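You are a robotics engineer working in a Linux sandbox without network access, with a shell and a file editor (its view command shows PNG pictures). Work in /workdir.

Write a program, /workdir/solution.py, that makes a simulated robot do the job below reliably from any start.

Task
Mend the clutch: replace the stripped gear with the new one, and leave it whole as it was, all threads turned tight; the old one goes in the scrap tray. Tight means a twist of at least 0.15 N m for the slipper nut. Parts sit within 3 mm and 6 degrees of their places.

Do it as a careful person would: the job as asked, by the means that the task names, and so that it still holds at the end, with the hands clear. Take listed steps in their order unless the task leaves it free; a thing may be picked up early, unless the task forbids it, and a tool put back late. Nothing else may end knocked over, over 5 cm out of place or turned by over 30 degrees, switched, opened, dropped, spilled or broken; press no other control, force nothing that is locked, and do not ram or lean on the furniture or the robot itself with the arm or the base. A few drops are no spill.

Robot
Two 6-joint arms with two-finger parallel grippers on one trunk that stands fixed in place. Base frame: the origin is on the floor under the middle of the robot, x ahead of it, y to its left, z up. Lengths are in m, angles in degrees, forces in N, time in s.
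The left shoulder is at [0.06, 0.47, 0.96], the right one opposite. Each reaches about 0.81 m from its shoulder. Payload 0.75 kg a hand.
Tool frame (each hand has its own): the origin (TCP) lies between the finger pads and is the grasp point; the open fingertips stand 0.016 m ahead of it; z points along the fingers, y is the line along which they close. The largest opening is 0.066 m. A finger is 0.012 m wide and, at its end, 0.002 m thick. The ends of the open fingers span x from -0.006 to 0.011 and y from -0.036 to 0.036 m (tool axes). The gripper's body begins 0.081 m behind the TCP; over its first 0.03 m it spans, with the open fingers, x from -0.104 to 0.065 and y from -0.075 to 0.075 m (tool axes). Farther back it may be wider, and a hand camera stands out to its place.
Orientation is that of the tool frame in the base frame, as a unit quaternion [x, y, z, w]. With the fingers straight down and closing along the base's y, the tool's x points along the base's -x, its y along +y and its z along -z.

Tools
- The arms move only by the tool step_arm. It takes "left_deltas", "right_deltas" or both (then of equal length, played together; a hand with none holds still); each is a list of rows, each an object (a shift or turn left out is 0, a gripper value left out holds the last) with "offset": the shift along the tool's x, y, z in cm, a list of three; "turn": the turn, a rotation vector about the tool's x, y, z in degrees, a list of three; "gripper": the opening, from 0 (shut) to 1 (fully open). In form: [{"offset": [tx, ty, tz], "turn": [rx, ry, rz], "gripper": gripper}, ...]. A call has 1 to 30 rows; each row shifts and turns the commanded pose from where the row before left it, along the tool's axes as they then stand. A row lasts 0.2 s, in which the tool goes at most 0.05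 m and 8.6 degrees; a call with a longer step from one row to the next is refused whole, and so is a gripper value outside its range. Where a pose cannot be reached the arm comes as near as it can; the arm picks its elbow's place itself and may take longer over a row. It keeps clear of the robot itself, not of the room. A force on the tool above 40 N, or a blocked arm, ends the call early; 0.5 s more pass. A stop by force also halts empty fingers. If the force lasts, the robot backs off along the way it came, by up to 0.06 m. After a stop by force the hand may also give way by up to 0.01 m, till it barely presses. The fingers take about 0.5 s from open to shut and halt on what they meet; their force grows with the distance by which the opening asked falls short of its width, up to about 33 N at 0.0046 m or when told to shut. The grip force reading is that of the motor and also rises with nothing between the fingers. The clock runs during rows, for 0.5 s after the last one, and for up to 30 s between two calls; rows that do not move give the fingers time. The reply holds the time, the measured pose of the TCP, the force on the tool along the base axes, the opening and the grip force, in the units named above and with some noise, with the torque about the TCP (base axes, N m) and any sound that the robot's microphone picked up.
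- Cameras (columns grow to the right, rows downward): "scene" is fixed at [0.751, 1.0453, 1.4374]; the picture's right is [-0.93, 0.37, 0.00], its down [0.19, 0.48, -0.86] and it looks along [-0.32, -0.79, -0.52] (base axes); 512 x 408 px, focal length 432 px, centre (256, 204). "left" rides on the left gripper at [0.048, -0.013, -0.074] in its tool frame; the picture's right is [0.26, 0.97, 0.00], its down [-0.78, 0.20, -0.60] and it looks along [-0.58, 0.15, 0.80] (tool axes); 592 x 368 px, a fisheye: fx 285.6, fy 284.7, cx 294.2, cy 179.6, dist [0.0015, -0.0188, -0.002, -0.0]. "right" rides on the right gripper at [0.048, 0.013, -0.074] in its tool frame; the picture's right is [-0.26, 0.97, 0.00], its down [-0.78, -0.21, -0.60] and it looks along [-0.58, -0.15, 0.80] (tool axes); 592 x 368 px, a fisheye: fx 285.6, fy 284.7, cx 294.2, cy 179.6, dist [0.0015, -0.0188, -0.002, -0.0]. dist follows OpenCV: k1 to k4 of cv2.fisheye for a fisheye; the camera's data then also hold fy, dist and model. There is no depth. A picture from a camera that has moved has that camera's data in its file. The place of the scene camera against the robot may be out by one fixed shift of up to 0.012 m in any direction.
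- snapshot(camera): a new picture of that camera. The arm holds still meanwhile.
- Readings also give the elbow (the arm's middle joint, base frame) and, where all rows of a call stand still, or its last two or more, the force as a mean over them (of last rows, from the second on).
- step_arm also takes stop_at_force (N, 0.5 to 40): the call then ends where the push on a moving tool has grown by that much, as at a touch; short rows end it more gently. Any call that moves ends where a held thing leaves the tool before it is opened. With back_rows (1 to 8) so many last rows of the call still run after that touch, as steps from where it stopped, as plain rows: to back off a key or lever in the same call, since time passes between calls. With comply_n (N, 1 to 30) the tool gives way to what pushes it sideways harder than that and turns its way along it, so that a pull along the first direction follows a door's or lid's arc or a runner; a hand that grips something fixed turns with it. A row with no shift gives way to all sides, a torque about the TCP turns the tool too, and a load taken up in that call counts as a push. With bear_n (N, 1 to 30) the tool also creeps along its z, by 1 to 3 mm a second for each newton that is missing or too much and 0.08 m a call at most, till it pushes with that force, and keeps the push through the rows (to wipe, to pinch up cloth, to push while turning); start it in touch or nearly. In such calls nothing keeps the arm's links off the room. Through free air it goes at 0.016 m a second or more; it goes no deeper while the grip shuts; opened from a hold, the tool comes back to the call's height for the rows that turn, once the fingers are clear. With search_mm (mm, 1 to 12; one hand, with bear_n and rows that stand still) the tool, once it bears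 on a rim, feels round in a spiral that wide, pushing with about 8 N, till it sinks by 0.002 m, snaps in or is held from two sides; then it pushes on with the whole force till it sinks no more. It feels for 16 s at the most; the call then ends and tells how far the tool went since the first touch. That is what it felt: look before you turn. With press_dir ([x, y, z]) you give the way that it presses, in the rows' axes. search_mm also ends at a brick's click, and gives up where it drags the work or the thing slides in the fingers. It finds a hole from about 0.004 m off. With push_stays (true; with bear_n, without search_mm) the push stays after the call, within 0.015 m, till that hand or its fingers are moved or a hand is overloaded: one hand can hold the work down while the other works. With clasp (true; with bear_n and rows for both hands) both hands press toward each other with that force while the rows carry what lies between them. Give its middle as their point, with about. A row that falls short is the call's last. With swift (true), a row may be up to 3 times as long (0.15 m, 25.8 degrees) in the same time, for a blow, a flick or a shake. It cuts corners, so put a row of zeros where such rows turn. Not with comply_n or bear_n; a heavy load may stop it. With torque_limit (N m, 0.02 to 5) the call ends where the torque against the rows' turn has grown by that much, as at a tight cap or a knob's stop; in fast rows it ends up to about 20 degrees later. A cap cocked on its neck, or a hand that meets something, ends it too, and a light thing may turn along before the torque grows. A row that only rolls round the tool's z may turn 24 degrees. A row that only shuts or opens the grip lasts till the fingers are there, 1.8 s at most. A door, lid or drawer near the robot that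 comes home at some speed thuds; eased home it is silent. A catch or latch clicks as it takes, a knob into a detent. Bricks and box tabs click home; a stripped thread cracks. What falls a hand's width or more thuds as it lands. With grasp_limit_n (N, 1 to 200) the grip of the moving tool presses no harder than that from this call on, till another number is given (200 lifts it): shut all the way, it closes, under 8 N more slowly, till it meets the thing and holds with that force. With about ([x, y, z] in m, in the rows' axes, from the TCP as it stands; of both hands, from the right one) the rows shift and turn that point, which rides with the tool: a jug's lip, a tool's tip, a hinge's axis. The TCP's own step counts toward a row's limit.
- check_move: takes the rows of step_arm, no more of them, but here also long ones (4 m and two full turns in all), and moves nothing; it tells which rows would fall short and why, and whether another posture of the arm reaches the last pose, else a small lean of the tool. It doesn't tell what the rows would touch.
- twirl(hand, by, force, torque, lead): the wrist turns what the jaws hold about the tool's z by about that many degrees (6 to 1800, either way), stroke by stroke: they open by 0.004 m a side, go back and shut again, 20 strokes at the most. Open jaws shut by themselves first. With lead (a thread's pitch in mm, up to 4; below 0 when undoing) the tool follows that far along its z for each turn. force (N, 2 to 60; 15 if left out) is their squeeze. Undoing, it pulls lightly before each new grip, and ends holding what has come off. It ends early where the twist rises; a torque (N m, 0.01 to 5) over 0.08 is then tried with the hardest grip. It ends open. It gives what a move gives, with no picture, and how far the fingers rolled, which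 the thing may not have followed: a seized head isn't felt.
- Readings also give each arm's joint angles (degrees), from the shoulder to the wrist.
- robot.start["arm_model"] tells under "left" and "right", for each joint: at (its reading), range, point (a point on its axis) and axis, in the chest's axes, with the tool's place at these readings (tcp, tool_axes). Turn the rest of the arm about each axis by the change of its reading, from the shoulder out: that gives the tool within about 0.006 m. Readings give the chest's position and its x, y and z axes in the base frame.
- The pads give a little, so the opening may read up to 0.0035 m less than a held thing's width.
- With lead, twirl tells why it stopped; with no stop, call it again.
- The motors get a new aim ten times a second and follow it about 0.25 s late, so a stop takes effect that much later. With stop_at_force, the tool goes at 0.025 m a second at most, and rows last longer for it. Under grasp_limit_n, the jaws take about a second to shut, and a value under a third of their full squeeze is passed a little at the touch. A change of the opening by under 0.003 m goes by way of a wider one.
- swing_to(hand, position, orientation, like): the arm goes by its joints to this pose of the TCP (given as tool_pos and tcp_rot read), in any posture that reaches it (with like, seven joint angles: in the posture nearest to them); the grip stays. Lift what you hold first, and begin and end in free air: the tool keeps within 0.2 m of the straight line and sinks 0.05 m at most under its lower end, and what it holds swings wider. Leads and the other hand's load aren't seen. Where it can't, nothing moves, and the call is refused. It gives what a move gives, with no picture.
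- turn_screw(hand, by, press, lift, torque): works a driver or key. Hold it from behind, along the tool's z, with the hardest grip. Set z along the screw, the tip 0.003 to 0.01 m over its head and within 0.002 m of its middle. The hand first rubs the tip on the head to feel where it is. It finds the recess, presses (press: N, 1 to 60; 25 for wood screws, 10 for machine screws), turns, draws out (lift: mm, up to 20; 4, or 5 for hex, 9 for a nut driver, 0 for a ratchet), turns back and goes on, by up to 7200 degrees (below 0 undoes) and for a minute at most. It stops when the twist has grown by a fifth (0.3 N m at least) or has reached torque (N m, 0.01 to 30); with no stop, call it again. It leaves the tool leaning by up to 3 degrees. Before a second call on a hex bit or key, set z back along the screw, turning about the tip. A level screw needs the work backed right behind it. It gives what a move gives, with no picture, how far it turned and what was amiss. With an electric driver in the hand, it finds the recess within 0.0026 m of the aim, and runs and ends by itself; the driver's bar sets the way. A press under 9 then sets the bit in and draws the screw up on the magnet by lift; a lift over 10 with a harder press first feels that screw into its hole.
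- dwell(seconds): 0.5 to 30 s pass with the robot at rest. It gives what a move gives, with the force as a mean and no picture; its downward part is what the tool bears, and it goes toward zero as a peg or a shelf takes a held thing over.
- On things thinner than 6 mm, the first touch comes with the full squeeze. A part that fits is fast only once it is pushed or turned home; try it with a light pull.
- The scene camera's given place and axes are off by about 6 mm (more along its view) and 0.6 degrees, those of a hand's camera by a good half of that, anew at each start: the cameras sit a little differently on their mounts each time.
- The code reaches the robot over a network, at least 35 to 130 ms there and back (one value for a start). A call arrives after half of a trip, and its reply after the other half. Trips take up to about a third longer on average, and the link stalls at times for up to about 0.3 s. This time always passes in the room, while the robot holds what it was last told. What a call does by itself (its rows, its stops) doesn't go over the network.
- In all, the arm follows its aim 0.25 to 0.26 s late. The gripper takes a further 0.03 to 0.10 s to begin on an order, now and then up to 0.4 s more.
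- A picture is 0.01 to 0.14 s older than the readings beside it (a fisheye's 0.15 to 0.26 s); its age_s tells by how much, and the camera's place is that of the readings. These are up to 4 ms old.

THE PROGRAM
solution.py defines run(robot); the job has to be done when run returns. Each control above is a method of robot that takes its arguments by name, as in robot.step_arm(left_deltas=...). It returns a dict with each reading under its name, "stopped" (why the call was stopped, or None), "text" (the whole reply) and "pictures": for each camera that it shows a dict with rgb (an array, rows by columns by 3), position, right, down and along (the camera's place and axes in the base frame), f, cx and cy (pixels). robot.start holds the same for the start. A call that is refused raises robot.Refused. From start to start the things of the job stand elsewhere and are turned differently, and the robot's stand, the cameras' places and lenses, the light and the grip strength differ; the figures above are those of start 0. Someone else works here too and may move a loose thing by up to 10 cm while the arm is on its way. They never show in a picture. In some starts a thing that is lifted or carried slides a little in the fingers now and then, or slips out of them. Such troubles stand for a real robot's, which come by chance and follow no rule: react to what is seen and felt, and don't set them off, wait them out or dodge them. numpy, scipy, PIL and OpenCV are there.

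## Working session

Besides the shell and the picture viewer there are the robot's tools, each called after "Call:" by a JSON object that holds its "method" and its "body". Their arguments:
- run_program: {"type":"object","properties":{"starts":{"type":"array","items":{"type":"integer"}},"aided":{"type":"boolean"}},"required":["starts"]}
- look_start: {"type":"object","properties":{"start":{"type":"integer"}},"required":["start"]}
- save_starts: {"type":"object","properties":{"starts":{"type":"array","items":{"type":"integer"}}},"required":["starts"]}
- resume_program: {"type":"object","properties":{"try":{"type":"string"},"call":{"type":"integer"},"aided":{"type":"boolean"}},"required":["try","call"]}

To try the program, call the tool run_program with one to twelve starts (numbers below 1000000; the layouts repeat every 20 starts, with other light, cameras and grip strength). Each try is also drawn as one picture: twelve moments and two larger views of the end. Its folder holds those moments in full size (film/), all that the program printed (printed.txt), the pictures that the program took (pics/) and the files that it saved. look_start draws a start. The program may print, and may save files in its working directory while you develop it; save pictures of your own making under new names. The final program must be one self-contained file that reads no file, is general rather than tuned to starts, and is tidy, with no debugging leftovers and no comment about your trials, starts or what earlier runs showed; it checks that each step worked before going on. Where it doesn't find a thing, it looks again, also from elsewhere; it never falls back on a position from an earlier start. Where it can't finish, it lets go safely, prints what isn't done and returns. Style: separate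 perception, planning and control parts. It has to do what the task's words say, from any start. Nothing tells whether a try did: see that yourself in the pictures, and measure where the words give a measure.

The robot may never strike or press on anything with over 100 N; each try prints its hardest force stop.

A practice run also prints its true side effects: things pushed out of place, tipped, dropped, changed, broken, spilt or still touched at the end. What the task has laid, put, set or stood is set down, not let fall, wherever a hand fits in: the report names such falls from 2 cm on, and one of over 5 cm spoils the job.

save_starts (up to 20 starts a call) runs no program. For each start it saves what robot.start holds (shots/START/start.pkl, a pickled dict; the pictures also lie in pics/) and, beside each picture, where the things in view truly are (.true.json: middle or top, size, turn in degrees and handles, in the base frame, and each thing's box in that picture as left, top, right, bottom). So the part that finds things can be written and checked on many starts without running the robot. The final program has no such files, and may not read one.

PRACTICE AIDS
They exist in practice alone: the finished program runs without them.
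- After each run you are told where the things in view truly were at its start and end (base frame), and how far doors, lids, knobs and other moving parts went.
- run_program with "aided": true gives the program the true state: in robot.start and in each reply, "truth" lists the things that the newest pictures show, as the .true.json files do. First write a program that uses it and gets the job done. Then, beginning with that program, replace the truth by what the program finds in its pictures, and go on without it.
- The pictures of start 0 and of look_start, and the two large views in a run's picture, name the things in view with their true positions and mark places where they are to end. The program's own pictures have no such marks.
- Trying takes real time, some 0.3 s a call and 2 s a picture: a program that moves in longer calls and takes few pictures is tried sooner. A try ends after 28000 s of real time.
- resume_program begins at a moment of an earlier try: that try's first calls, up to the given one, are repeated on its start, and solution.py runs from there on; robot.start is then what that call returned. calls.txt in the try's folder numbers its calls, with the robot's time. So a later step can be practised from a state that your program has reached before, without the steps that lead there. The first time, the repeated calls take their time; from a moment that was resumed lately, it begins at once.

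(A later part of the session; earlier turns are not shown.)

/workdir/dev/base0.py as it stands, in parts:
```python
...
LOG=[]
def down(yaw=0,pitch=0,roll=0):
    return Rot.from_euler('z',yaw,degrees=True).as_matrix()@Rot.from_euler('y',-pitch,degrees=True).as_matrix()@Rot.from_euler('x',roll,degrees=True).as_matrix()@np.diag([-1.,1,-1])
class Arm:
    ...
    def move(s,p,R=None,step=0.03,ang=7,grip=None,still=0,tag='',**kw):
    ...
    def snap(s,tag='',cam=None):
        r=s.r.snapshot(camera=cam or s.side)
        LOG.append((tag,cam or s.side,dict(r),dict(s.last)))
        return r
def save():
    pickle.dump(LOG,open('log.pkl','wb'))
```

```bash
cd /workdir/runs/002_start0; ls . pics | head -40; cut -c1-260 printed.txt | sed 's/cmd //; s/ o 0.066.*None/ /' | head -150
```

```text
.:
calls.txt
film
film.png
log.pkl
pics
printed.txt
solution.py

pics:
000_left.json
000_left.png
000_right.json
000_right.png
000_scene.json
000_scene.png
002_left.json
002_left.png
008_left.json
008_left.png
010_left.json
010_left.png
012_left.json
012_left.png
015_left.json
015_left.png
017_left.json
017_left.png
['Refused', 'start']
 l t 1.6 [0.318 0.16  1.088] err [-0.6  2.2 -3.5] rot [ 0.34  0.11 -0.11] F [-3.9, 6.6, -3.8] T [-0.05, -0.02, -0.08]  []
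time_s: 1.6
left_tool_pos: [0.3174, 0.1622, 1.0845]
left_tcp_rot: [0.001, 1.0, 0.003, -0.001]
left_ft_force: [-3.9, 6.6, -3.8]
left_wrist_torque: [-0.05, -0.02, -0.08]
left_opening: 0.066
left_grip_force: 0.1
left_joint angles: [50.1, 8.8, 0.0, 74.2, -0.1, 97.4, 50.0]
left_elbow: [0.1271, 0.3902, 1.2471]
right_tool_pos: [0.3008, -0.4695, 1.1558]
right_tcp_rot: [0.001, 1.0, -0.001, -0.007]
right_ft_force: [1.8, 0.2, 1.2]
right_wrist_torque: [-0.06, 0.06, -0.02]
right_opening: 0.066
right_grip_force: 0.0
right_joint angles: [0.2, -19.0, 0.0, 91.1, -0.1, 108.9, 0.2]
right_elbow: [0.0179, -0.47, 1.2629]
left joints allow a turn about the tool's z of: [220.0, -120.0]
chest position: [-0.0001, 0.0001, 0.9599]
chest axes: [[1.0, 0.0, 0.0], [0.0, 1.0, 0.0], [0.0, 0.0, 1.0]] dict_keys(['stopped', 'text', 'time_s', 'left_tool_pos', 'left_tcp_rot', 'left_ft_force', 'left_wrist_torque', 'left_opening', 'left_grip_force', 'left_joint angles', 'left_elbow', 'right_tool_pos
taken dict_keys(['stopped', 'text', 'taken', 'truth', 'pictures'])
zero l t 2.5 [0.318 0.16  1.088] err [-0.2  1.9 -3.2] rot [0.34 0.11 0.  ] F [-4.1, 5.5, -4.0] T [-0.09, -0.04, -0.09]  []
zero l t 3.2 [0.318 0.16  1.088] err [-0.2  1.8 -3.1] rot [0.34 0.   0.  ] F [-3.9, 5.9, -3.6] T [-0.08, -0.01, -0.07]  []
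zero l t 4.0 [0.318 0.16  1.088] err [-0.1  1.7 -3. ] rot [0.34 0.   0.  ] F [-4.4, 5.6, -2.9] T [-0.11, -0.03, -0.1]  []
 l t 5.2 [0.318 0.16  1.028] err [ 1.8 -0.9  1.4] rot [ 0.   -0.23 -0.11] F [1.9, -2.9, 2.8] T [0.04, 0.09, -0.06]  []
 l t 6.3 [0.318 0.16  0.998] err [1.3 0.1 5.6] rot [-0.34 -0.46 -0.11] F [0.9, -0.5, 2.3] T [0.01, 0.06, -0.1]  []
 l t 8.3 [0.318 0.16  0.998] err [2.9 0.3 2.7] rot [ 0.05 -0.77  0.59] F [1.0, -1.2, 3.3] T [0.0, 0.1, 0.09]  []
 l t 10.4 [0.318 0.16  0.998] err [1.4 1.2 1. ] rot [ 0.32 -0.32  0.65] F [-0.2, 1.0, 1.1] T [0.06, 0.07, 0.14]  []
 l t 12.6 [0.318 0.16  0.998] err [1.2 1.7 0.5] rot [ 0.53 -0.22 -0.65] F [-1.1, 0.8, 0.1] T [0.09, -0.02, -0.11]  []
s0 l t 13.5 [0.319 0.16  0.998] err [0.4 0.4 0.4] rot [ 0.19 -0.45 -0.28] F [1.1, -1.4, 1.2] T [0.0, 0.06, -0.09]  []
s0 l t 14.4 [0.32  0.16  0.998] err [-0.9  0.8  0.3] rot [ 0.27 -0.24 -0.28] F [-3.8, 4.7, -1.3] T [-0.05, -0.02, -0.04]  []
s0 l t 15.2 [0.321 0.16  0.998] err [-1.8  0.7 -0.1] rot [ 0.27 -0.24 -0.28] F [-4.1, 5.0, -2.1] T [-0.1, 0.01, -0.01]  []
s0 l t 16.0 [0.322 0.16  0.998] err [-2.7  0.8 -0.7] rot [ 0.27 -0.24 -0.28] F [-4.1, 4.6, -1.7] T [-0.04, 0.02, 0.02]  []
s0 l t 16.8 [0.323 0.16  0.998] err [-2.8  0.  -0.6] rot [ 0.42 -0.18 -0.28] F [-5.6, 5.6, -2.3] T [-0.07, 0.01, 0.07]  []
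s0 l t 17.6 [0.324 0.16  0.998] err [-2.7  0.  -0.7] rot [ 0.42 -0.18 -0.18] F [-5.4, 5.5, -2.3] T [-0.05, -0.03, 0.06]  []
s0 l t 18.4 [0.325 0.16  0.998] err [-3.4  0.1 -0.6] rot [ 0.42 -0.18 -0.13] F [-3.7, 4.2, -2.3] T [-0.04, -0.01, 0.08]  []
s0 l t 19.1 [0.326 0.16  0.998] err [-3.3  0.5 -0.7] rot [ 0.42 -0.18 -0.03] F [-5.5, 5.9, -2.2] T [-0.08, -0.06, 0.06]  []
s0 l t 19.9 [0.327 0.16  0.998] err [-3.8  0.6 -0.7] rot [ 0.42 -0.18 -0.03] F [-5.6, 4.3, -2.2] T [-0.08, -0.02, 0.09]  []
s0 l t 20.7 [0.328 0.16  0.998] err [-3.6  0.6 -1. ] rot [ 0.42 -0.18 -0.03] F [-5.3, 5.7, -2.5] T [-0.11, 0.02, 0.09]  []
s0 l t 21.5 [0.327 0.16  0.998] err [-2.5  0.5 -1. ] rot [ 0.42 -0.18 -0.03] F [-5.5, 4.3, -0.8] T [-0.08, 0.01, 0.08]  []
s0 l t 22.3 [0.326 0.16  0.998] err [-1.4  0.4 -0.9] rot [ 0.42 -0.18 -0.03] F [-1.9, 0.7, -0.5] T [0.02, 0.05, 0.05]  []
s0 l t 23.1 [0.325 0.16  0.998] err [-0.4  0.4 -0.9] rot [ 0.42 -0.18 -0.03] F [-0.6, -0.5, 1.2] T [0.02, 0.05, -0.01]  []
s0 l t 23.9 [0.324 0.16  0.998] err [ 0.6  0.4 -0.9] rot [ 0.42 -0.18 -0.03] F [0.7, 0.2, -0.3] T [0.02, 0.07, -0.01]  []
s0 l t 24.6 [0.323 0.16  0.998] err [ 1.8  0.1 -0.9] rot [ 0.38 -0.28 -0.03] F [4.2, -4.3, 2.0] T [0.06, 0.05, 0.0]  []
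s0 l t 25.4 [0.322 0.16  0.998] err [ 2.5  0.6 -1.6] rot [ 0.42 -0.18 -0.03] F [4.4, -4.4, 2.4] T [0.06, 0.09, -0.05]  []
s0 l t 26.2 [0.321 0.16  0.998] err [ 3.4  0.6 -1.7] rot [ 0.42 -0.18 -0.03] F [3.4, -3.1, 1.3] T [0.01, 0.04, -0.08]  []
s0 l t 27.0 [0.32  0.16  0.998] err [ 3.5  1.1 -2.9] rot [ 0.47 -0.07 -0.03] F [4.5, -5.1, 2.3] T [0.01, 0.05, -0.07]  []
s0 l t 27.8 [0.319 0.16  0.998] err [ 3.8  1.4 -3.8] rot [ 0.72 -0.05 -0.03] F [5.1, -4.7, 1.4] T [0.05, 0.07, -0.1]  []
s0 l t 28.6 [0.318 0.16  0.998] err [ 3.5  0.4 -4.9] rot [ 0.72 -0.05 -0.03] F [5.6, -5.6, 2.2] T [0.04, 0.07, -0.11]  []
s0 l t 29.3 [0.317 0.16  0.998] err [ 4.4  0.4 -4.9] rot [ 0.72 -0.05 -0.03] F [5.3, -5.6, 0.9] T [0.06, 0.12, -0.1]  []
s0 l t 30.1 [0.316 0.16  0.998] err [ 3.9  0.  -5. ] rot [ 0.77  0.05 -0.13] F [6.0, -4.7, 0.8] T [0.02, 0.05, -0.08]  []
s0 l t 30.9 [0.315 0.16  0.998] err [ 4.  -0.1 -4.5] rot [ 0.72 -0.05 -0.13] F [6.0, -4.9, 0.4] T [-0.03, 0.05, -0.08]  []
s0 l t 31.7 [0.314 0.16  0.998] err [ 4.3 -0.1 -3.8] rot [ 0.57 -0.11 -0.03] F [5.9, -6.6, 1.5] T [-0.03, -0.04, -0.08]  []
s0 l t 32.5 [0.315 0.16  0.998] err [ 2.7  0.  -4.3] rot [ 0.72 -0.05 -0.03] F [5.5, -5.5, 1.6] T [0.03, 0.06, -0.1]  []
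s0 l t 33.3 [0.316 0.16  0.998] err [ 1.5  0.2 -4.3] rot [ 0.77  0.05 -0.03] F [2.0, -2.4, -1.1] T [-0.07, -0.01, -0.03]  []
s0 l t 34.0 [0.317 0.16  0.998] err [ 0.4  0.3 -4.2] rot [ 0.77  0.05 -0.03] F [1.9, -1.7, -1.6] T [-0.08, -0.01, -0.04]  []
s0 l t 34.8 [0.318 0.16  0.998] err [-0.6  0.3 -4.1] rot [ 0.77  0.05 -0.03] F [0.3, -1.4, -0.5] T [-0.05, 0.02, 0.02]  []
s1 l t 35.6 [0.318 0.161 0.998] err [-0.6 -0.7 -4.1] rot [ 0.77  0.05 -0.03] F [1.0, -1.9, -0.1] T [0.0, 0.02, 0.01]  []
s1 l t 36.4 [0.318 0.162 0.998] err [-0.6 -1.7 -4. ] rot [ 0.77  0.05 -0.03] F [2.3, -3.6, 0.7] T [0.03, 0.08, 0.03]  []
s1 l t 37.2 [0.318 0.163 0.998] err [-0.7 -2.2 -4. ] rot [ 0.77  0.05 -0.03] F [4.9, -6.3, 1.0] T [0.04, 0.06, 0.08]  []
s1 l t 38.0 [0.318 0.164 0.998] err [-1.  -2.3 -4.4] rot [ 0.77  0.05 -0.03] F [5.1, -6.8, 1.1] T [0.01, 0.04, 0.08]  []
s1 l t 38.8 [0.318 0.165 0.998] err [-0.2 -2.7 -4.5] rot [ 0.77  0.05 -0.03] F [4.2, -5.3, 1.2] T [0.05, 0.07, 0.11]  []
s1 l t 39.5 [0.318 0.166 0.998] err [-0.3 -3.  -4.6] rot [ 0.77  0.05 -0.03] F [4.4, -6.1, 1.3] T [0.04, 0.1, 0.04]  []
s1 l t 40.3 [0.318 0.167 0.998] err [ 0.4 -3.3 -4.3] rot [ 0.72 -0.05 -0.03] F [3.8, -5.9, 0.6] T [-0.01, -0.06, 0.12]  []
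s1 l t 41.1 [0.318 0.168 0.998] err [ 0.3 -3.4 -4.4] rot [ 0.72 -0.05 -0.03] F [4.6, -7.0, 1.5] T [0.01, 0.04, 0.1]  []
s1 l t 41.9 [0.318 0.169 0.998] err [ 0.1 -3.2 -4.1] rot [ 0.72 -0.05 -0.03] F [4.9, -6.0, 1.0] T [0.0, 0.03, 0.11]  []
s1 l t 42.7 [0.318 0.17  0.998] err [ 0.3 -3.3 -3.7] rot [ 0.72 -0.05 -0.03] F [5.5, -6.7, 1.1] T [0.02, 0.06, 0.13]  []
s1 l t 43.5 [0.318 0.169 0.998] err [ 0.3 -2.1 -3.7] rot [ 0.72 -0.05 -0.03] F [4.8, -6.7, 1.6] T [0.04, 0.07, 0.08]  []
s1 l t 44.3 [0.318 0.168 0.998] err [ 0.3 -1.  -3.7] rot [ 0.72 -0.05 -0.03] F [1.5, -3.1, -0.6] T [-0.01, 0.0, 0.08]  []
s1 l t 45.1 [0.318 0.167 0.998] err [ 0.3  0.1 -3.7] rot [ 0.72 -0.05 -0.03] F [2.4, -2.1, -0.4] T [-0.05, -0.01, 0.04]  []
s1 l t 45.8 [0.318 0.166 0.998] err [ 0.3  1.1 -3.6] rot [ 0.72 -0.05 -0.03] F [-0.3, -0.7, -2.6] T [-0.05, -0.03, 0.01]  []
s1 l t 46.6 [0.318 0.165 0.998] err [ 0.2  2.6 -3.5] rot [ 0.77  0.05 -0.03] F [-2.7, 2.0, -2.8] T [-0.07, -0.04, -0.02]  []
s1 l t 47.4 [0.318 0.164 0.998] err [ 0.4  3.3 -2.8] rot [ 0.72 -0.05 -0.03] F [-3.6, 4.7, -2.8] T [-0.05, 0.01, -0.03]  []
s1 l t 48.2 [0.318 0.163 0.998] err [ 0.6  4.  -2.3] rot [ 0.72 -0.05 -0.03] F [-3.1, 4.8, -2.1] T [-0.07, -0.03, -0.1]  []
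s1 l t 49.0 [0.318 0.162 0.998] err [ 1.2  3.7 -0.1] rot [ 0.53 -0.22 -0.03] F [-3.7, 5.8, -1.7] T [-0.07, -0.02, -0.11]  []
s1 l t 49.8 [0.318 0.161 0.998] err [1.3 4.5 0. ] rot [ 0.53 -0.22 -0.03] F [-4.0, 5.6, -2.4] T [-0.04, -0.05, -0.07]  []
s1 l t 50.6 [0.318 0.16  0.998] err [0.8 3.8 0. ] rot [ 0.53 -0.22 -0.03] F [-4.2, 5.9, -2.4] T [-0.07, -0.02, -0.12]  []
s1 l t 51.4 [0.318 0.159 0.998] err [ 0.3  4.2 -0.6] rot [ 0.57 -0.11 -0.03] F [-3.8, 4.9, -1.8] T [0.04, 0.02, -0.1]  []
s1 l t 52.1 [0.318 0.158 0.998] err [ 1.   4.1 -0.7] rot [ 0.53 -0.22 -0.03] F [-3.7, 6.6, -2.7] T [-0.09, -0.07, -0.07]  []
s1 l t 52.9 [0.318 0.157 0.998] err [ 1.   4.2 -0.2] rot [ 0.38 -0.28 -0.03] F [-4.5, 6.9, -2.0] T [-0.07, -0.03, -0.11]  []
s1 l t 53.7 [0.318 0.156 0.998] err [ 1.   4.  -0.2] rot [ 0.38 -0.28 -0.03] F [-4.1, 6.1, -1.5] T [-0.02, -0.03, -0.07]  []
s1 l t 54.5 [0.318 0.157 0.998] err [ 1.   2.9 -0.1] rot [ 0.38 -0.28 -0.03] F [-2.4, 2.6, -2.0] T [0.01, 0.04, -0.05]  []
s1 l t 55.3 [0.318 0.158 0.998] err [1.  1.8 0. ] rot [ 0.38 -0.28 -0.03] F [-1.6, 2.1, -1.1] T [0.01, 0.02, -0.03]  []
s1 l t 56.1 [0.318 0.159 0.998] err [1.2 0.5 0. ] rot [ 0.34 -0.39 -0.03] F [0.2, -0.5, 0.3] T [0.01, 0.08, 0.0]  []
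s1 l t 56.9 [0.318 0.16  0.998] err [ 1.2 -1.  -0.3] rot [ 0.34 -0.39 -0.03] F [1.3, -2.6, 1.7] T [0.04, 0.03, -0.01]  []
s2 l t 57.7 [0.318 0.16  0.999] err [ 1.1 -0.9 -1.3] rot [ 0.34 -0.39 -0.03] F [0.7, -0.8, 1.3] T [-0.04, -0.02, 0.03]  []
s2 l t 58.5 [0.318 0.16  1.   ] err [ 0.8 -0.5 -2.3] rot [ 0.38 -0.28 -0.03] F [-0.4, -0.1, 0.3] T [-0.03, -0.03, 0.02]  []
s2 l t 59.2 [0.318 0.16  1.001] err [ 0.6  0.1 -3.1] rot [ 0.57 -0.11 -0.03] F [0.6, -2.3, -1.3] T [-0.08, 0.0, 0.02]  []
s2 l t 60.0 [0.318 0.16  1.002] err [ 0.6  0.1 -4. ] rot [ 0.57 -0.11 -0.03] F [0.4, -0.2, -0.3] T [-0.06, -0.04, 0.0]  []
s2 l t 60.8 [0.318 0.16  1.003] err [-0.1  1.2 -4.9] rot [ 0.77  0.05 -0.03] F [-0.2, 1.7, -1.4] T [-0.08, -0.02, -0.01]  []
s2 l t 61.8 [0.318 0.16  1.004] err [-0.4  1.6 -5.7] rot [ 0.96  0.22 -0.03] F [0.5, -0.3, -2.3] T [-0.09, -0.03, 0.02]  []
s2 l t 62.6 [0.318 0.16  1.005] err [-0.7  1.8 -6.7] rot [ 0.96  0.22 -0.03] F [-1.5, 0.1, -3.4] T [-0.06, -0.02, -0.01]  []
s2 l t 63.4 [0.318 0.16  1.006] err [-1.1  2.3 -7.4] rot [ 1.11  0.28 -0.03] F [-1.6, 1.1, -3.5] T [-0.06, -0.05, 0.02]  []
s2 l t 64.1 [0.318 0.16  1.007] err [-1.   1.9 -7.3] rot [ 1.    0.33 -0.03] F [-1.6, 2.9, -2.5] T [-0.07, -0.01, -0.02]  []
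s2 l t 64.9 [0.318 0.16  1.008] err [-1.2  2.4 -7.7] rot [ 1.26  0.35 -0.18] F [-0.7, 1.1, -3.9] T [-0.01, -0.01, 0.03]  []
s2 l t 65.7 [0.318 0.16  1.007] err [-1.   2.1 -6.2] rot [ 1.11  0.28 -0.03] F [-1.6, 1.0, -2.8] T [0.06, 0.06, -0.01]  []
s2 l t 66.5 [0.318 0.16  1.006] err [-0.8  2.2 -5.1] rot [ 1.11  0.28 -0.03] F [-0.9, 0.0, -1.8] T [0.02, 0.05, -0.02]  []
s2 l t 67.3 [0.318 0.16  1.005] err [-0.2  1.3 -4. ] rot [ 0.81  0.16 -0.03] F [0.9, -1.5, -0.4] T [0.06, 0.05, 0.01]  []
s2 l t 68.1 [0.318 0.16  1.004] err [-0.2  1.3 -2.9] rot [ 0.77  0.05 -0.03] F [1.3, -1.0, 0.1] T [0.0, 0.06, 0.02]  []
s2 l t 68.8 [0.318 0.16  1.003] err [ 0.5  0.3 -2. ] rot [ 0.57 -0.11 -0.03] F [2.2, -3.0, 1.8] T [0.06, 0.06, 0.04]  []
s2 l t 69.6 [0.318 0.16  1.002] err [ 0.9 -0.2 -1. ] rot [ 0.38 -0.28 -0.03] F [2.7, -4.3, 1.6] T [0.03, 0.06, 0.01]  []
s2 l t 70.4 [0.318 0.16  1.001] err [ 0.9 -0.2 -0.1] rot [ 0.38 -0.28 -0.03] F [1.6, -2.0, 1.7] T [0.03, 0.05, 0.03]  []
s2 l t 71.2 [0.318 0.16  1.   ] err [ 1.3 -0.5  1. ] rot [ 0.34 -0.39 -0.13] F [3.4, -3.6, 2.1] T [0.05, 0.07, 0.06]  []
s2 l t 72.0 [0.318 0.16  0.999] err [ 1.3 -0.7  0.8] rot [ 0.34 -0.39 -0.13] F [1.5, -3.0, 1.7] T [0.05, 0.04, 0.02]  []
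s2 l t 72.8 [0.318 0.16  0.998] err [ 1.3 -0.7  1.3] rot [ 0.34 -0.39 -0.13] F [2.8, -4.1, 1.8] T [0.07, 0.08, -0.03]  []
s2 l t 73.7 [0.318 0.16  0.997] err [ 1.2 -0.5  0.8] rot [ 0.34 -0.39 -0.13] F [2.6, -1.6, 1.3] T [0.06, 0.08, -0.02]  []
s2 l t 74.5 [0.318 0.16  0.996] err [ 1.5 -0.9  1.6] rot [ 0.04 -0.51 -0.13] F [1.6, -2.2, 3.1] T [0.01, 0.07, 0.01]  []
s2 l t 75.2 [0.318 0.16  0.995] err [ 1.5 -0.8  2.5] rot [ 0.04 -0.51 -0.13] F [2.6, -2.6, 2.6] T [0.03, 0.05, 0.05]  []
s2 l t 76.0 [0.318 0.16  0.994] err [ 1.6 -1.   2.9] rot [ 0.04 -0.51 -0.13] F [1.4, -2.7, 2.1] T [0.06, 0.03, 0.03]  []
s2 l t 76.8 [0.318 0.16  0.995] err [ 1.1 -0.3  0.7] rot [ 0.19 -0.45 -0.13] F [1.3, -1.0, 2.2] T [-0.04, -0.01, 0.03]  []
s2 l t 77.6 [0.318 0.16  0.996] err [ 0.9  0.  -0.3] rot [ 0.34 -0.39 -0.03] F [0.3, -0.1, -0.7] T [-0.1, 0.0, 0.03]  []
s2 l t 78.3 [0.318 0.16  0.997] err [ 0.6  0.3 -1.5] rot [ 0.34 -0.39 -0.03] F [-0.6, -1.5, -0.2] T [-0.08, -0.07, 0.02]  []
s2 l t 79.1 [0.318 0.16  0.998] err [ 0.3  0.7 -2.5] rot [ 0.53 -0.22 -0.03] F [0.4, -2.1, -0.7] T [-0.05, -0.08, 0.01]  []
{'stopped': None, 'text': 'every row is in reach', 'every row is in reach': '', 'truth': [{'name': 'new gear', 'centre': [0.405, -0.009, 0.854], 'size': [0.053, 0.053, 0.008], 'yaw': 28.0, 'tilt': 0, 'foot_top_z': [0.85, 0.858]}, {'name': 'pressure plate', 'ce
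```

```bash
cd /workdir; cat > dev/mont.py <<'E'
import sys,cv2,numpy as np
def mont(ims,out,cols=2,scale=1.0,labels=None):
    ims=[cv2.resize(i,None,fx=scale,fy=scale,interpolation=cv2.INTER_CUBIC) if scale!=1 else i.copy() for i in ims]
    if labels:
        for i,l in zip(ims,labels): cv2.putText(i,str(l),(4,14),0,0.5,(0,255,0),1)
    h=max(i.shape[0] for i in ims);w=max(i.shape[1] for i in ims)
    ims=[cv2.copyMakeBorder(i,0,h-i.shape[0],0,w-i.shape[1],0) for i in ims]
    while len(ims)%cols: ims.append(ims[0]*0)
    cv2.imwrite(out,np.vstack([np.hstack(ims[i:i+cols]) for i in range(0,len(ims),cols)]))
if __name__=='__main__':
    mont([cv2.imread(f) for f in sys.argv[4:]],sys.argv[1],int(sys.argv[2]),float(sys.argv[3]),[f.split('/')[-1] for f in sys.argv[4:]])
E
python3 dev/mont.py /tmp/a.png 2 1.5 runs/002_start0/pics/0{08,10,12,15}_left.png
```

```text
(no output)
```

View /tmp/a.png

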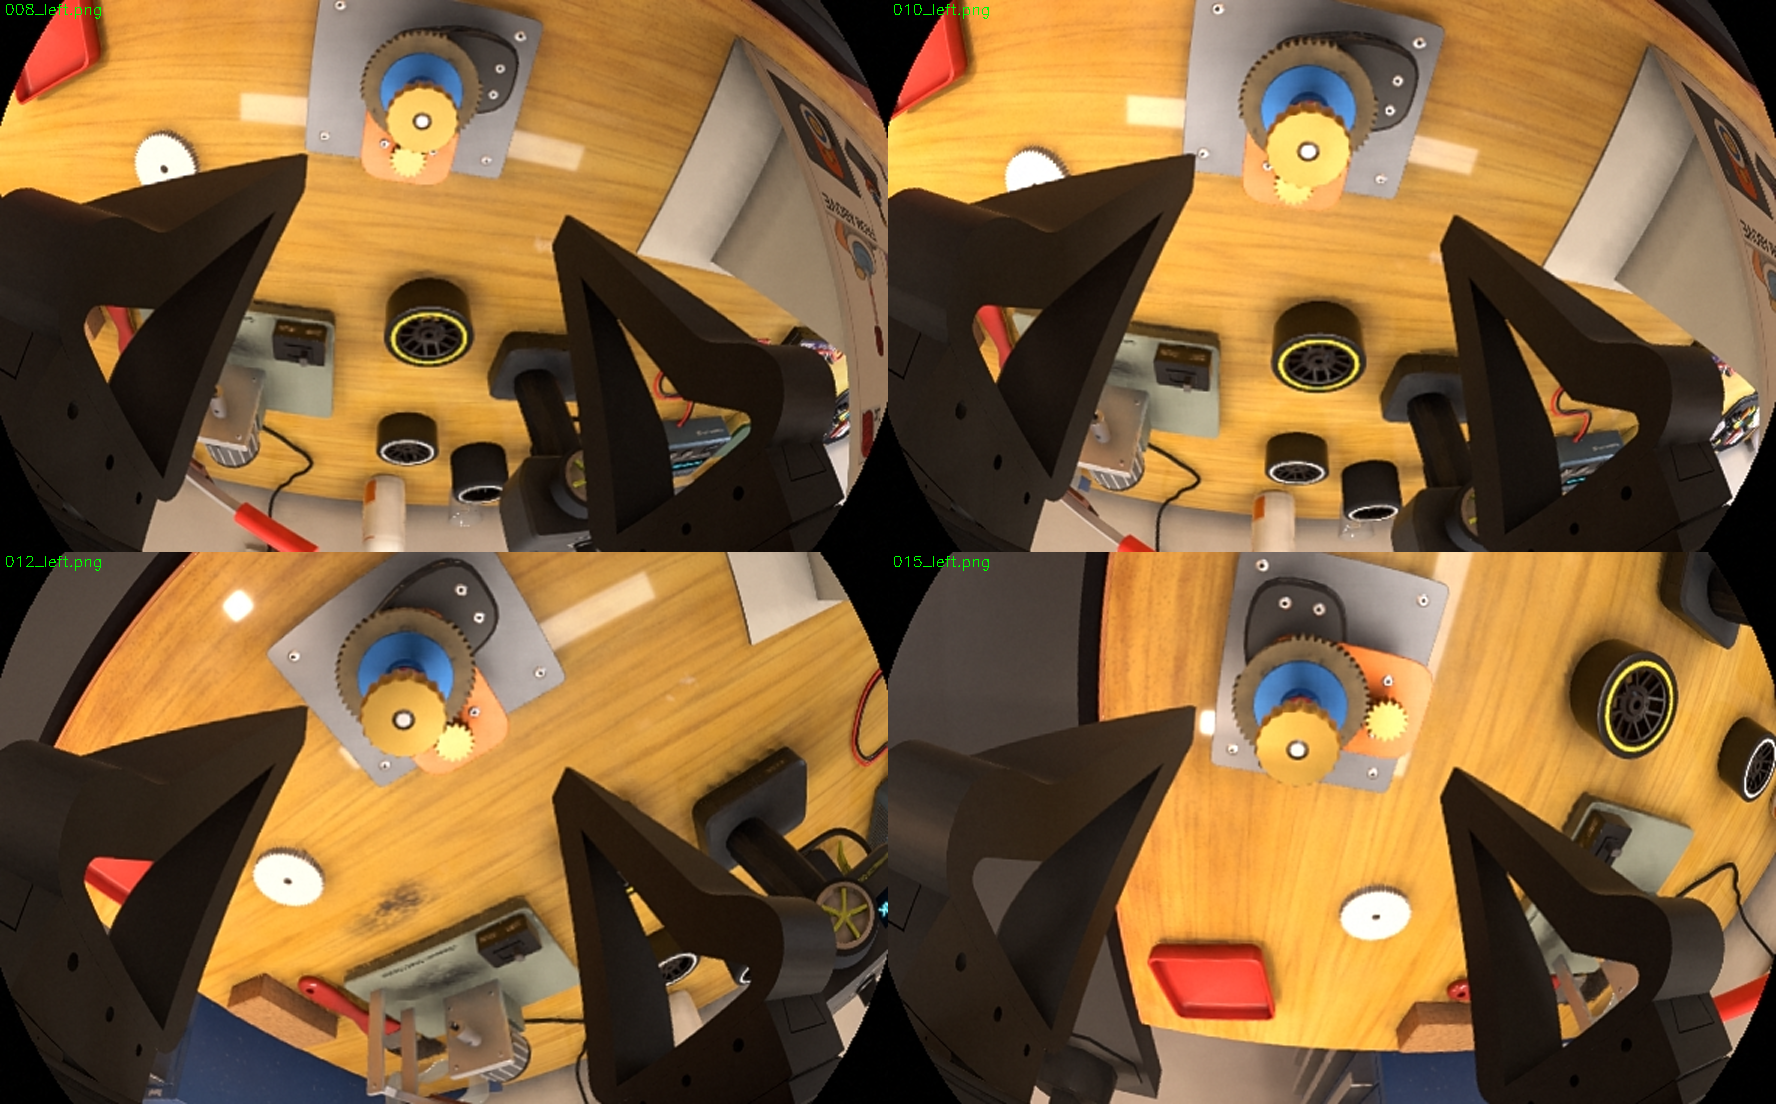

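```bash
cd /workdir; cat dev/base0.py > solution.py; cat >> solution.py <<'E'
def run(robot):
    T={t['name']:t for t in robot.start['truth']}
    c=np.array(T['slipper nut']['centre'])
    L=Arm(robot,'left')
    LOG.append(('start','left',dict(robot.start),dict(robot.start)))
    L.move(c+[0,0,0.14],down(0))
    def view(yaw,pitch,dist,roll=0,aim=(0,0,-0.04)):
        R=down(yaw,pitch,roll)
        cam=np.array([0.048,-0.013,-0.074]);d=np.array([-0.48,0.13,0.87]);d/=np.linalg.norm(d)
        p=c+aim-R@(cam+d*dist)
        L.move(p,R,still=2);L.snap('v')
    for yaw in (0,-40,-80,-120,-160):
        view(yaw,0,0.2)
    for yaw in (-160,-100,-40,20,80,110):
        view(yaw,-20,0.2)
    for yaw in (110,80,40):
        view(yaw,0,0.17)
    view(0,0,0.2)
    view(0,25,0.18);view(0,40,0.17);view(-30,40,0.17);view(-60,35,0.17);view(-60,15,0.25);view(-60,-10,0.3);view(-60,0,0.25,20);view(-60,0,0.25,-20)
    L.move(c+[-0.03,0.03,0.2],down(0))
    L.move([0.25,0.33,1.17],down(40,10));L.snap('leaf')
    L.move([0.23,0.40,1.17],down(40,10));L.snap('leaf')
    save()
    print('\n'*3000)
E
```

```text
(no output)
```

Call:
{"method": "run_program", "body": {"starts": [0], "aided": true}}

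```text
start 0: the program ran to its end; ended at 57 s after 52 calls; force stops 0; side effects: none; picture: runs/003_start0/film.png
truly, at the start (base frame, m): new gear middle [0.405, -0.009, 0.854], turned 28.0 degrees; pressure plate middle [0.318, 0.16, 0.925], turned -90.0 degrees; slipper spring middle [0.318, 0.16, 0.938], turned -90.0 degrees; slipper nut middle [0.318, 0.16, 0.958], turned -90.0 degrees; stripped gear middle [0.318, 0.16, 0.915], turned -90.0 degrees; scrap tray top [0.288, -0.122, 0.854], turned -76.0 degrees; steering wheel middle [0.516, 0.306, 1.002], turned to 0.0 degrees (shut 0.0, open 35.0); steering trim knob middle [0.557, 0.318, 1.043], turned to -0.0 degrees (shut -90.0, open 90.0); transmitter power switch middle [0.557, 0.367, 1.042], slid to 0.0 (shut 0.0, open 0.008); radio transmitter middle [0.56, 0.332, 0.966], turned -90.0 degrees; throttle trigger middle [0.56, 0.359, 0.951], turned to -0.0 degrees (shut 0.0, open 24.0); gearbox middle [0.328, 0.16, 0.906], turned -90.0 degrees; yellow-ringed spare front wheel middle [0.51, 0.2, 0.867], turned -90.0 degrees; clutch leaflet middle [0.335, 0.569, 0.983], turned -92.0 degrees; truing lever middle [0.576, 0.053, 1.005], turned to -0.0 degrees (shut 0.0, open 28.0); truer arbor middle [0.583, 0.03, 0.92], turned to -0.0 degrees (shut 0.0, open 360.0)
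truly, at the end (base frame, m): new gear middle [0.405, -0.009, 0.854], turned 28.0 degrees; pressure plate middle [0.318, 0.16, 0.925], turned -90.0 degrees; slipper spring middle [0.318, 0.16, 0.938], turned -90.0 degrees; spring retainer middle [0.318, 0.16, 0.949], turned -90.0 degrees; slipper nut middle [0.318, 0.16, 0.958], turned -90.0 degrees; stripped gear middle [0.318, 0.16, 0.915], turned -90.0 degrees; scrap tray top [0.288, -0.122, 0.854], turned -76.0 degrees; clutch leaflet middle [0.335, 0.569, 0.983], turned -92.0 degrees; steering wheel middle [0.516, 0.306, 1.002], turned to 0.0 degrees (shut 0.0, open 35.0); transmitter power switch middle [0.557, 0.367, 1.042], slid to 0.0 (shut 0.0, open 0.008); steering trim knob middle [0.557, 0.318, 1.043], turned to -0.0 degrees (shut -90.0, open 90.0); throttle trigger middle [0.56, 0.359, 0.951], turned to -0.0 degrees (shut 0.0, open 24.0); gearbox middle [0.328, 0.16, 0.906], turned -90.0 degrees; radio transmitter middle [0.56, 0.332, 0.966], turned -90.0 degrees
truly, parts that move: steering wheel turns from 0 (shut) to 35 (open) degrees: 0 at the start, 0 to 0 on the way, 0 at the end; steering trim knob turns from -90 (shut) to 90 (open) degrees: -0 at the start, -0 to -0 on the way, -0 at the end; transmitter power switch slides from 0 (shut) to 8 (open) mm: 0 at the start, 0 to 0 on the way, 0 at the end; throttle trigger turns from 0 (shut) to 24 (open) degrees: -0 at the start, -0 to -0 on the way, -0 at the end; truing lever turns from 0 (shut) to 28 (open) degrees: -0 at the start, -0 to -0 on the way, -0 at the end; truer arbor turns from 0 (shut) to 360 (open) degrees: -0 at the start, -0 to -0 on the way, -0 at the end; truer switch slides from 0 (shut) to 12 (open) mm: 0 at the start, 0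 to 0 on the way, 0 at the end
```

```bash
cd /workdir; grep . runs/003_start0/printed.txt | cut -c1-90; F=($(ls runs/003_start0/pics/*_left.png)); python3 dev/mont.py /tmp/a.png 2 1.5 ${F[17]} ${F[19]} ${F[24]} ${F[25]}
```

```text
 l t 1.6 cmd [0.318 0.16  1.098] err [-0.7  1.8 -2.8] rot [ 0.34  0.11 -0.11] F [-3.8, 6.7
 l t 3.4 cmd [0.2702 0.1471 1.0176] err [ 1.8  0.8 -4.4] rot [0.69 0.11 0.11] F [4.8, -6.3
 l t 5.7 cmd [0.2731 0.1808 1.0176] err [-0.1 -2.2 -3.3] rot [0.62 0.02 0.01] F [2.8, -4.4
 l t 7.9 cmd [0.297  0.2048 1.0176] err [ 0.1 -2.7 -3.7] rot [ 0.75 -0.18  0.14] F [3.4, -
 l t 10.2 cmd [0.3307 0.2079 1.0176] err [-2.7 -0.3 -0.5] rot [ 0.31 -0.08 -0.16] F [-5.5,
 l t 12.5 cmd [0.3585 0.1885 1.0176] err [-2.5  1.   0.1] rot [0.45 0.08 0.04] F [-5.7, 3.
 l t 14.2 cmd [0.3238 0.1759 1.028 ] err [ 2.5 -0.9 -3.7] rot [ 0.66 -0.11 -0.36] F [3.9, 
 l t 17.0 cmd [0.3071 0.1729 1.028 ] err [-2.   0.5 -0.5] rot [ 0.71 -0.14 -1.23] F [-4.0,
 l t 19.9 cmd [0.3014 0.1571 1.028 ] err [-1.2  1.1  0.6] rot [ 0.43 -0.25 -0.97] F [-6.1,
 l t 22.8 cmd [0.3122 0.1441 1.028 ] err [ 1.  -1.7 -5.6] rot [ 0.8  -0.13 -1.09] F [5.3, 
 l t 25.6 cmd [0.3289 0.1471 1.028 ] err [ 3.5  0.9 -3.7] rot [ 0.71 -0.09 -0.45] F [5.9, 
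 l t 27.7 cmd [0.3339 0.1542 1.028 ] err [ 2.9 -0.  -2.9] rot [ 0.68 -0.05 -0.3 ] F [4.2, 
 l t 29.4 cmd [0.3379 0.1317 0.9916] err [-0.   3.9 -1.2] rot [ 0.47 -0.33 -0.46] F [-5.1,
 l t 31.5 cmd [0.3211 0.1255 0.9916] err [ 3.4  0.4 -3.1] rot [0.5  0.12 0.34] F [5.5, -5.
 l t 33.7 cmd [0.2982 0.1316 0.9916] err [ 3.4  0.5 -4.6] rot [ 0.8  -0.2   0.13] F [4.8, 
 l t 36.0 cmd [0.2702 0.1471 1.0176] err [ 3.3 -0.7 -4.4] rot [0.92 0.   0.34] F [3.7, -5.
 l t 37.9 cmd [0.2486 0.1496 0.9764] err [ 2.8  0.1 -3.3] rot [ 1.11 -0.07 -0.22] F [3.2, 
 l t 39.6 cmd [0.2451 0.1509 0.9529] err [3.8 0.8 3.2] rot [-0.18 -0.6  -0.19] F [0.7, -0.
 l t 41.7 cmd [0.2503 0.1886 0.9529] err [ 1.8 -1.1 -0.4] rot [ 0.32 -0.56 -0.06] F [0.1, 
 l t 43.9 cmd [0.2754 0.2157 0.9591] err [-3.2  2.  -4.4] rot [ 0.39  0.17 -0.37] F [-3.7,
 l t 45.6 cmd [0.248  0.2424 1.0376] err [-0.7  2.8 -3.6] rot [ 0.6   0.04 -0.13] F [-1.3,
 l t 47.5 cmd [0.2646 0.2006 1.1182] err [ 0.3  2.6 -1.9] rot [ 0.3  -0.23 -0.26] F [-4.1,
 l t 49.4 cmd [0.2239 0.1885 1.0458] err [ 1.6  0.4 -3.7] rot [ 0.73 -0.12 -0.33] F [1.4, 
 l t 51.6 cmd [0.3087 0.2375 1.0591] err [-1.2  1.  -0.8] rot [ 0.44 -0.01 -0.22] F [-5.2,
 l t 54.1 cmd [0.288 0.19  1.158] err [-0.6  1.7 -1.2] rot [ 0.34  0.11 -0.46] F [-3.7, 4.
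 l t 56.0 cmd [0.25 0.33 1.17] err [ 1.8 -2.6  1.5] rot [-0.18 -0.16 -1.22] F [2.2, -4.1, 
 l t 57.3 cmd [0.23 0.4  1.17] err [1.8 0.  1.5] rot [-0.12 -0.54 -0.22] F [2.0, -1.4, 3.7
```

View /tmp/a.png

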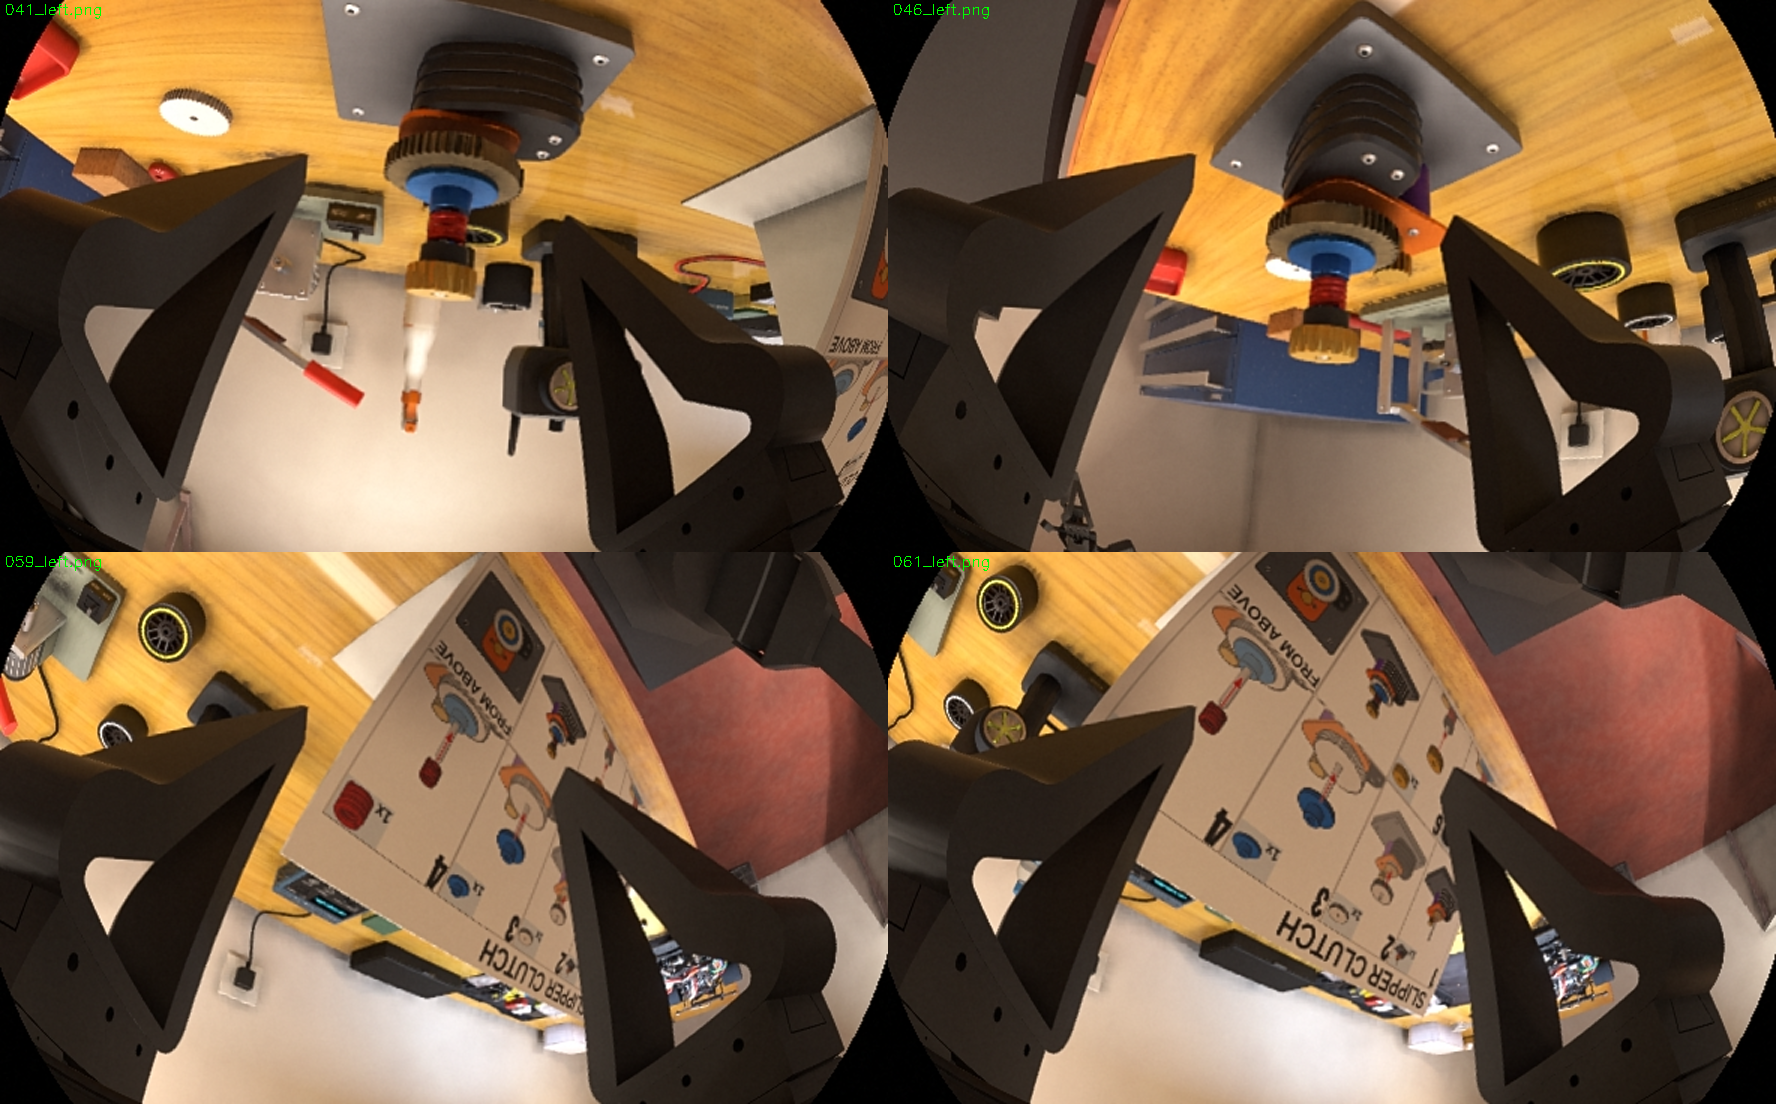

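```bash
cd /workdir; cat > dev/geo0.py <<'E'
import numpy as np, cv2, pickle
from scipy.spatial.transform import Rotation as Rot
from scipy.optimize import least_squares
class Cam:
    def __init__(s,p):
        s.rgb=p['rgb'];s.f=np.array([p['f'],p.get('fy',p['f'])]);s.c=np.array([p['cx'],p['cy']]);s.k=p.get('dist')
        s.R=Rot.from_matrix(np.array([p['right'],p['down'],p['along']]).T).as_matrix();s.t=np.array(p['position'],float)
    def proj(s,P,R=None,t=None):
        R=s.R if R is None else R;t=s.t if t is None else t
        q=(np.asarray(P,float)-t)@R
        r=np.hypot(q[...,0],q[...,1]);th=np.arctan2(r,q[...,2]);k=s.k
        d=th*(1+k[0]*th**2+k[1]*th**4+k[2]*th**6+k[3]*th**8)
        return q[...,:2]*(d/np.maximum(r,1e-12))[...,None]*s.f+s.c
    def ray(s,uv):
        m=(np.asarray(uv,float)-s.c)/s.f;d=np.hypot(m[...,0],m[...,1]);th=d.copy();k=s.k
        for i in range(20): th=d/(1+k[0]*th**2+k[1]*th**4+k[2]*th**6+k[3]*th**8)
        return np.concatenate([m*(np.sin(th)/np.maximum(d,1e-12))[...,None],np.cos(th)[...,None]],-1)
    def top(s,c,z,half=0.08,res=0.0005):
        g=np.arange(-half,half+1e-9,res);X,Y=np.meshgrid(g,-g)
        uv=s.proj(np.stack([X+c[0],Y+c[1],X*0+z],-1)).astype(np.float32)
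        return cv2.remap(s.rgb,uv[...,0],uv[...,1],cv2.INTER_CUBIC)
E
cat > /tmp/t.py <<'E'
import sys;sys.path.insert(0,'dev')
from geo0 import *;from mont import mont
L=pickle.load(open('runs/003_start0/log.pkl','rb'))
C=[Cam(l[2]['pictures']['left']) for l in L if l[0]=='v']
mont([c.top((0.318,0.16),0.858,0.09,0.0007)[...,::-1] for c in C],'/tmp/a.png',6,1,range(30))
print({k:v for k,v in L[1][2]['pictures']['left'].items() if k!='rgb'})
for s in range(0,20,3):
    d=pickle.load(open(f'shots/{s}/start.pkl','rb'));p=d['pictures']['left'];c=Cam(p)
    R=Rot.from_quat(d['left_tcp_rot']).as_matrix()
    print(c.f,c.c,c.k,np.round(R.T@(c.t-d['left_tool_pos']),4),np.round(Rot.from_matrix(R.T@c.R).as_rotvec(degrees=True),2),p['rgb'].shape)
E
python3 /tmp/t.py
```

```text
{'position': array([0.2237, 0.1341, 1.0871]), 'right': array([-0.2575,  0.9662,  0.0124]), 'down': array([0.7764, 0.1993, 0.5979]), 'along': array([ 0.5752,  0.1635, -0.8015]), 'f': 285.6, 'cx': 294.2, 'cy': 179.6, 'fy': 284.7, 'dist': array([ 0.0015, -0.0188, -0.002 , -0.    ]), 'model': 'fisheye', 'age_s': 0.213}
[285.6 284.7] [294.2 179.6] [ 0.0015 -0.0188 -0.002  -0.    ] [ 0.0486 -0.0126 -0.0738] [-31.22 -24.    72.5 ] (368, 592, 3)
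[285.6 284.7] [294.2 179.6] [ 0.0015 -0.0188 -0.002  -0.    ] [ 0.0484 -0.0129 -0.0741] [-31.16 -23.88  72.47] (368, 592, 3)
[285.6 284.7] [294.2 179.6] [ 0.0015 -0.0188 -0.002  -0.    ] [ 0.0482 -0.0129 -0.0741] [-31.29 -23.85  72.35] (368, 592, 3)
[285.6 284.7] [294.2 179.6] [ 0.0015 -0.0188 -0.002  -0.    ] [ 0.0486 -0.0127 -0.0741] [-31.16 -24.01  72.42] (368, 592, 3)
[285.6 284.7] [294.2 179.6] [ 0.0015 -0.0188 -0.002  -0.    ] [ 0.0487 -0.013  -0.0739] [-31.12 -23.93  72.39] (368, 592, 3)
[285.6 284.7] [294.2 179.6] [ 0.0015 -0.0188 -0.002  -0.    ] [ 0.0486 -0.0127 -0.0735] [-31.13 -24.    72.37] (368, 592, 3)
[285.6 284.7] [294.2 179.6] [ 0.0015 -0.0188 -0.002  -0.    ] [ 0.0488 -0.0131 -0.0743] [-31.07 -24.01  72.52] (368, 592, 3)
```

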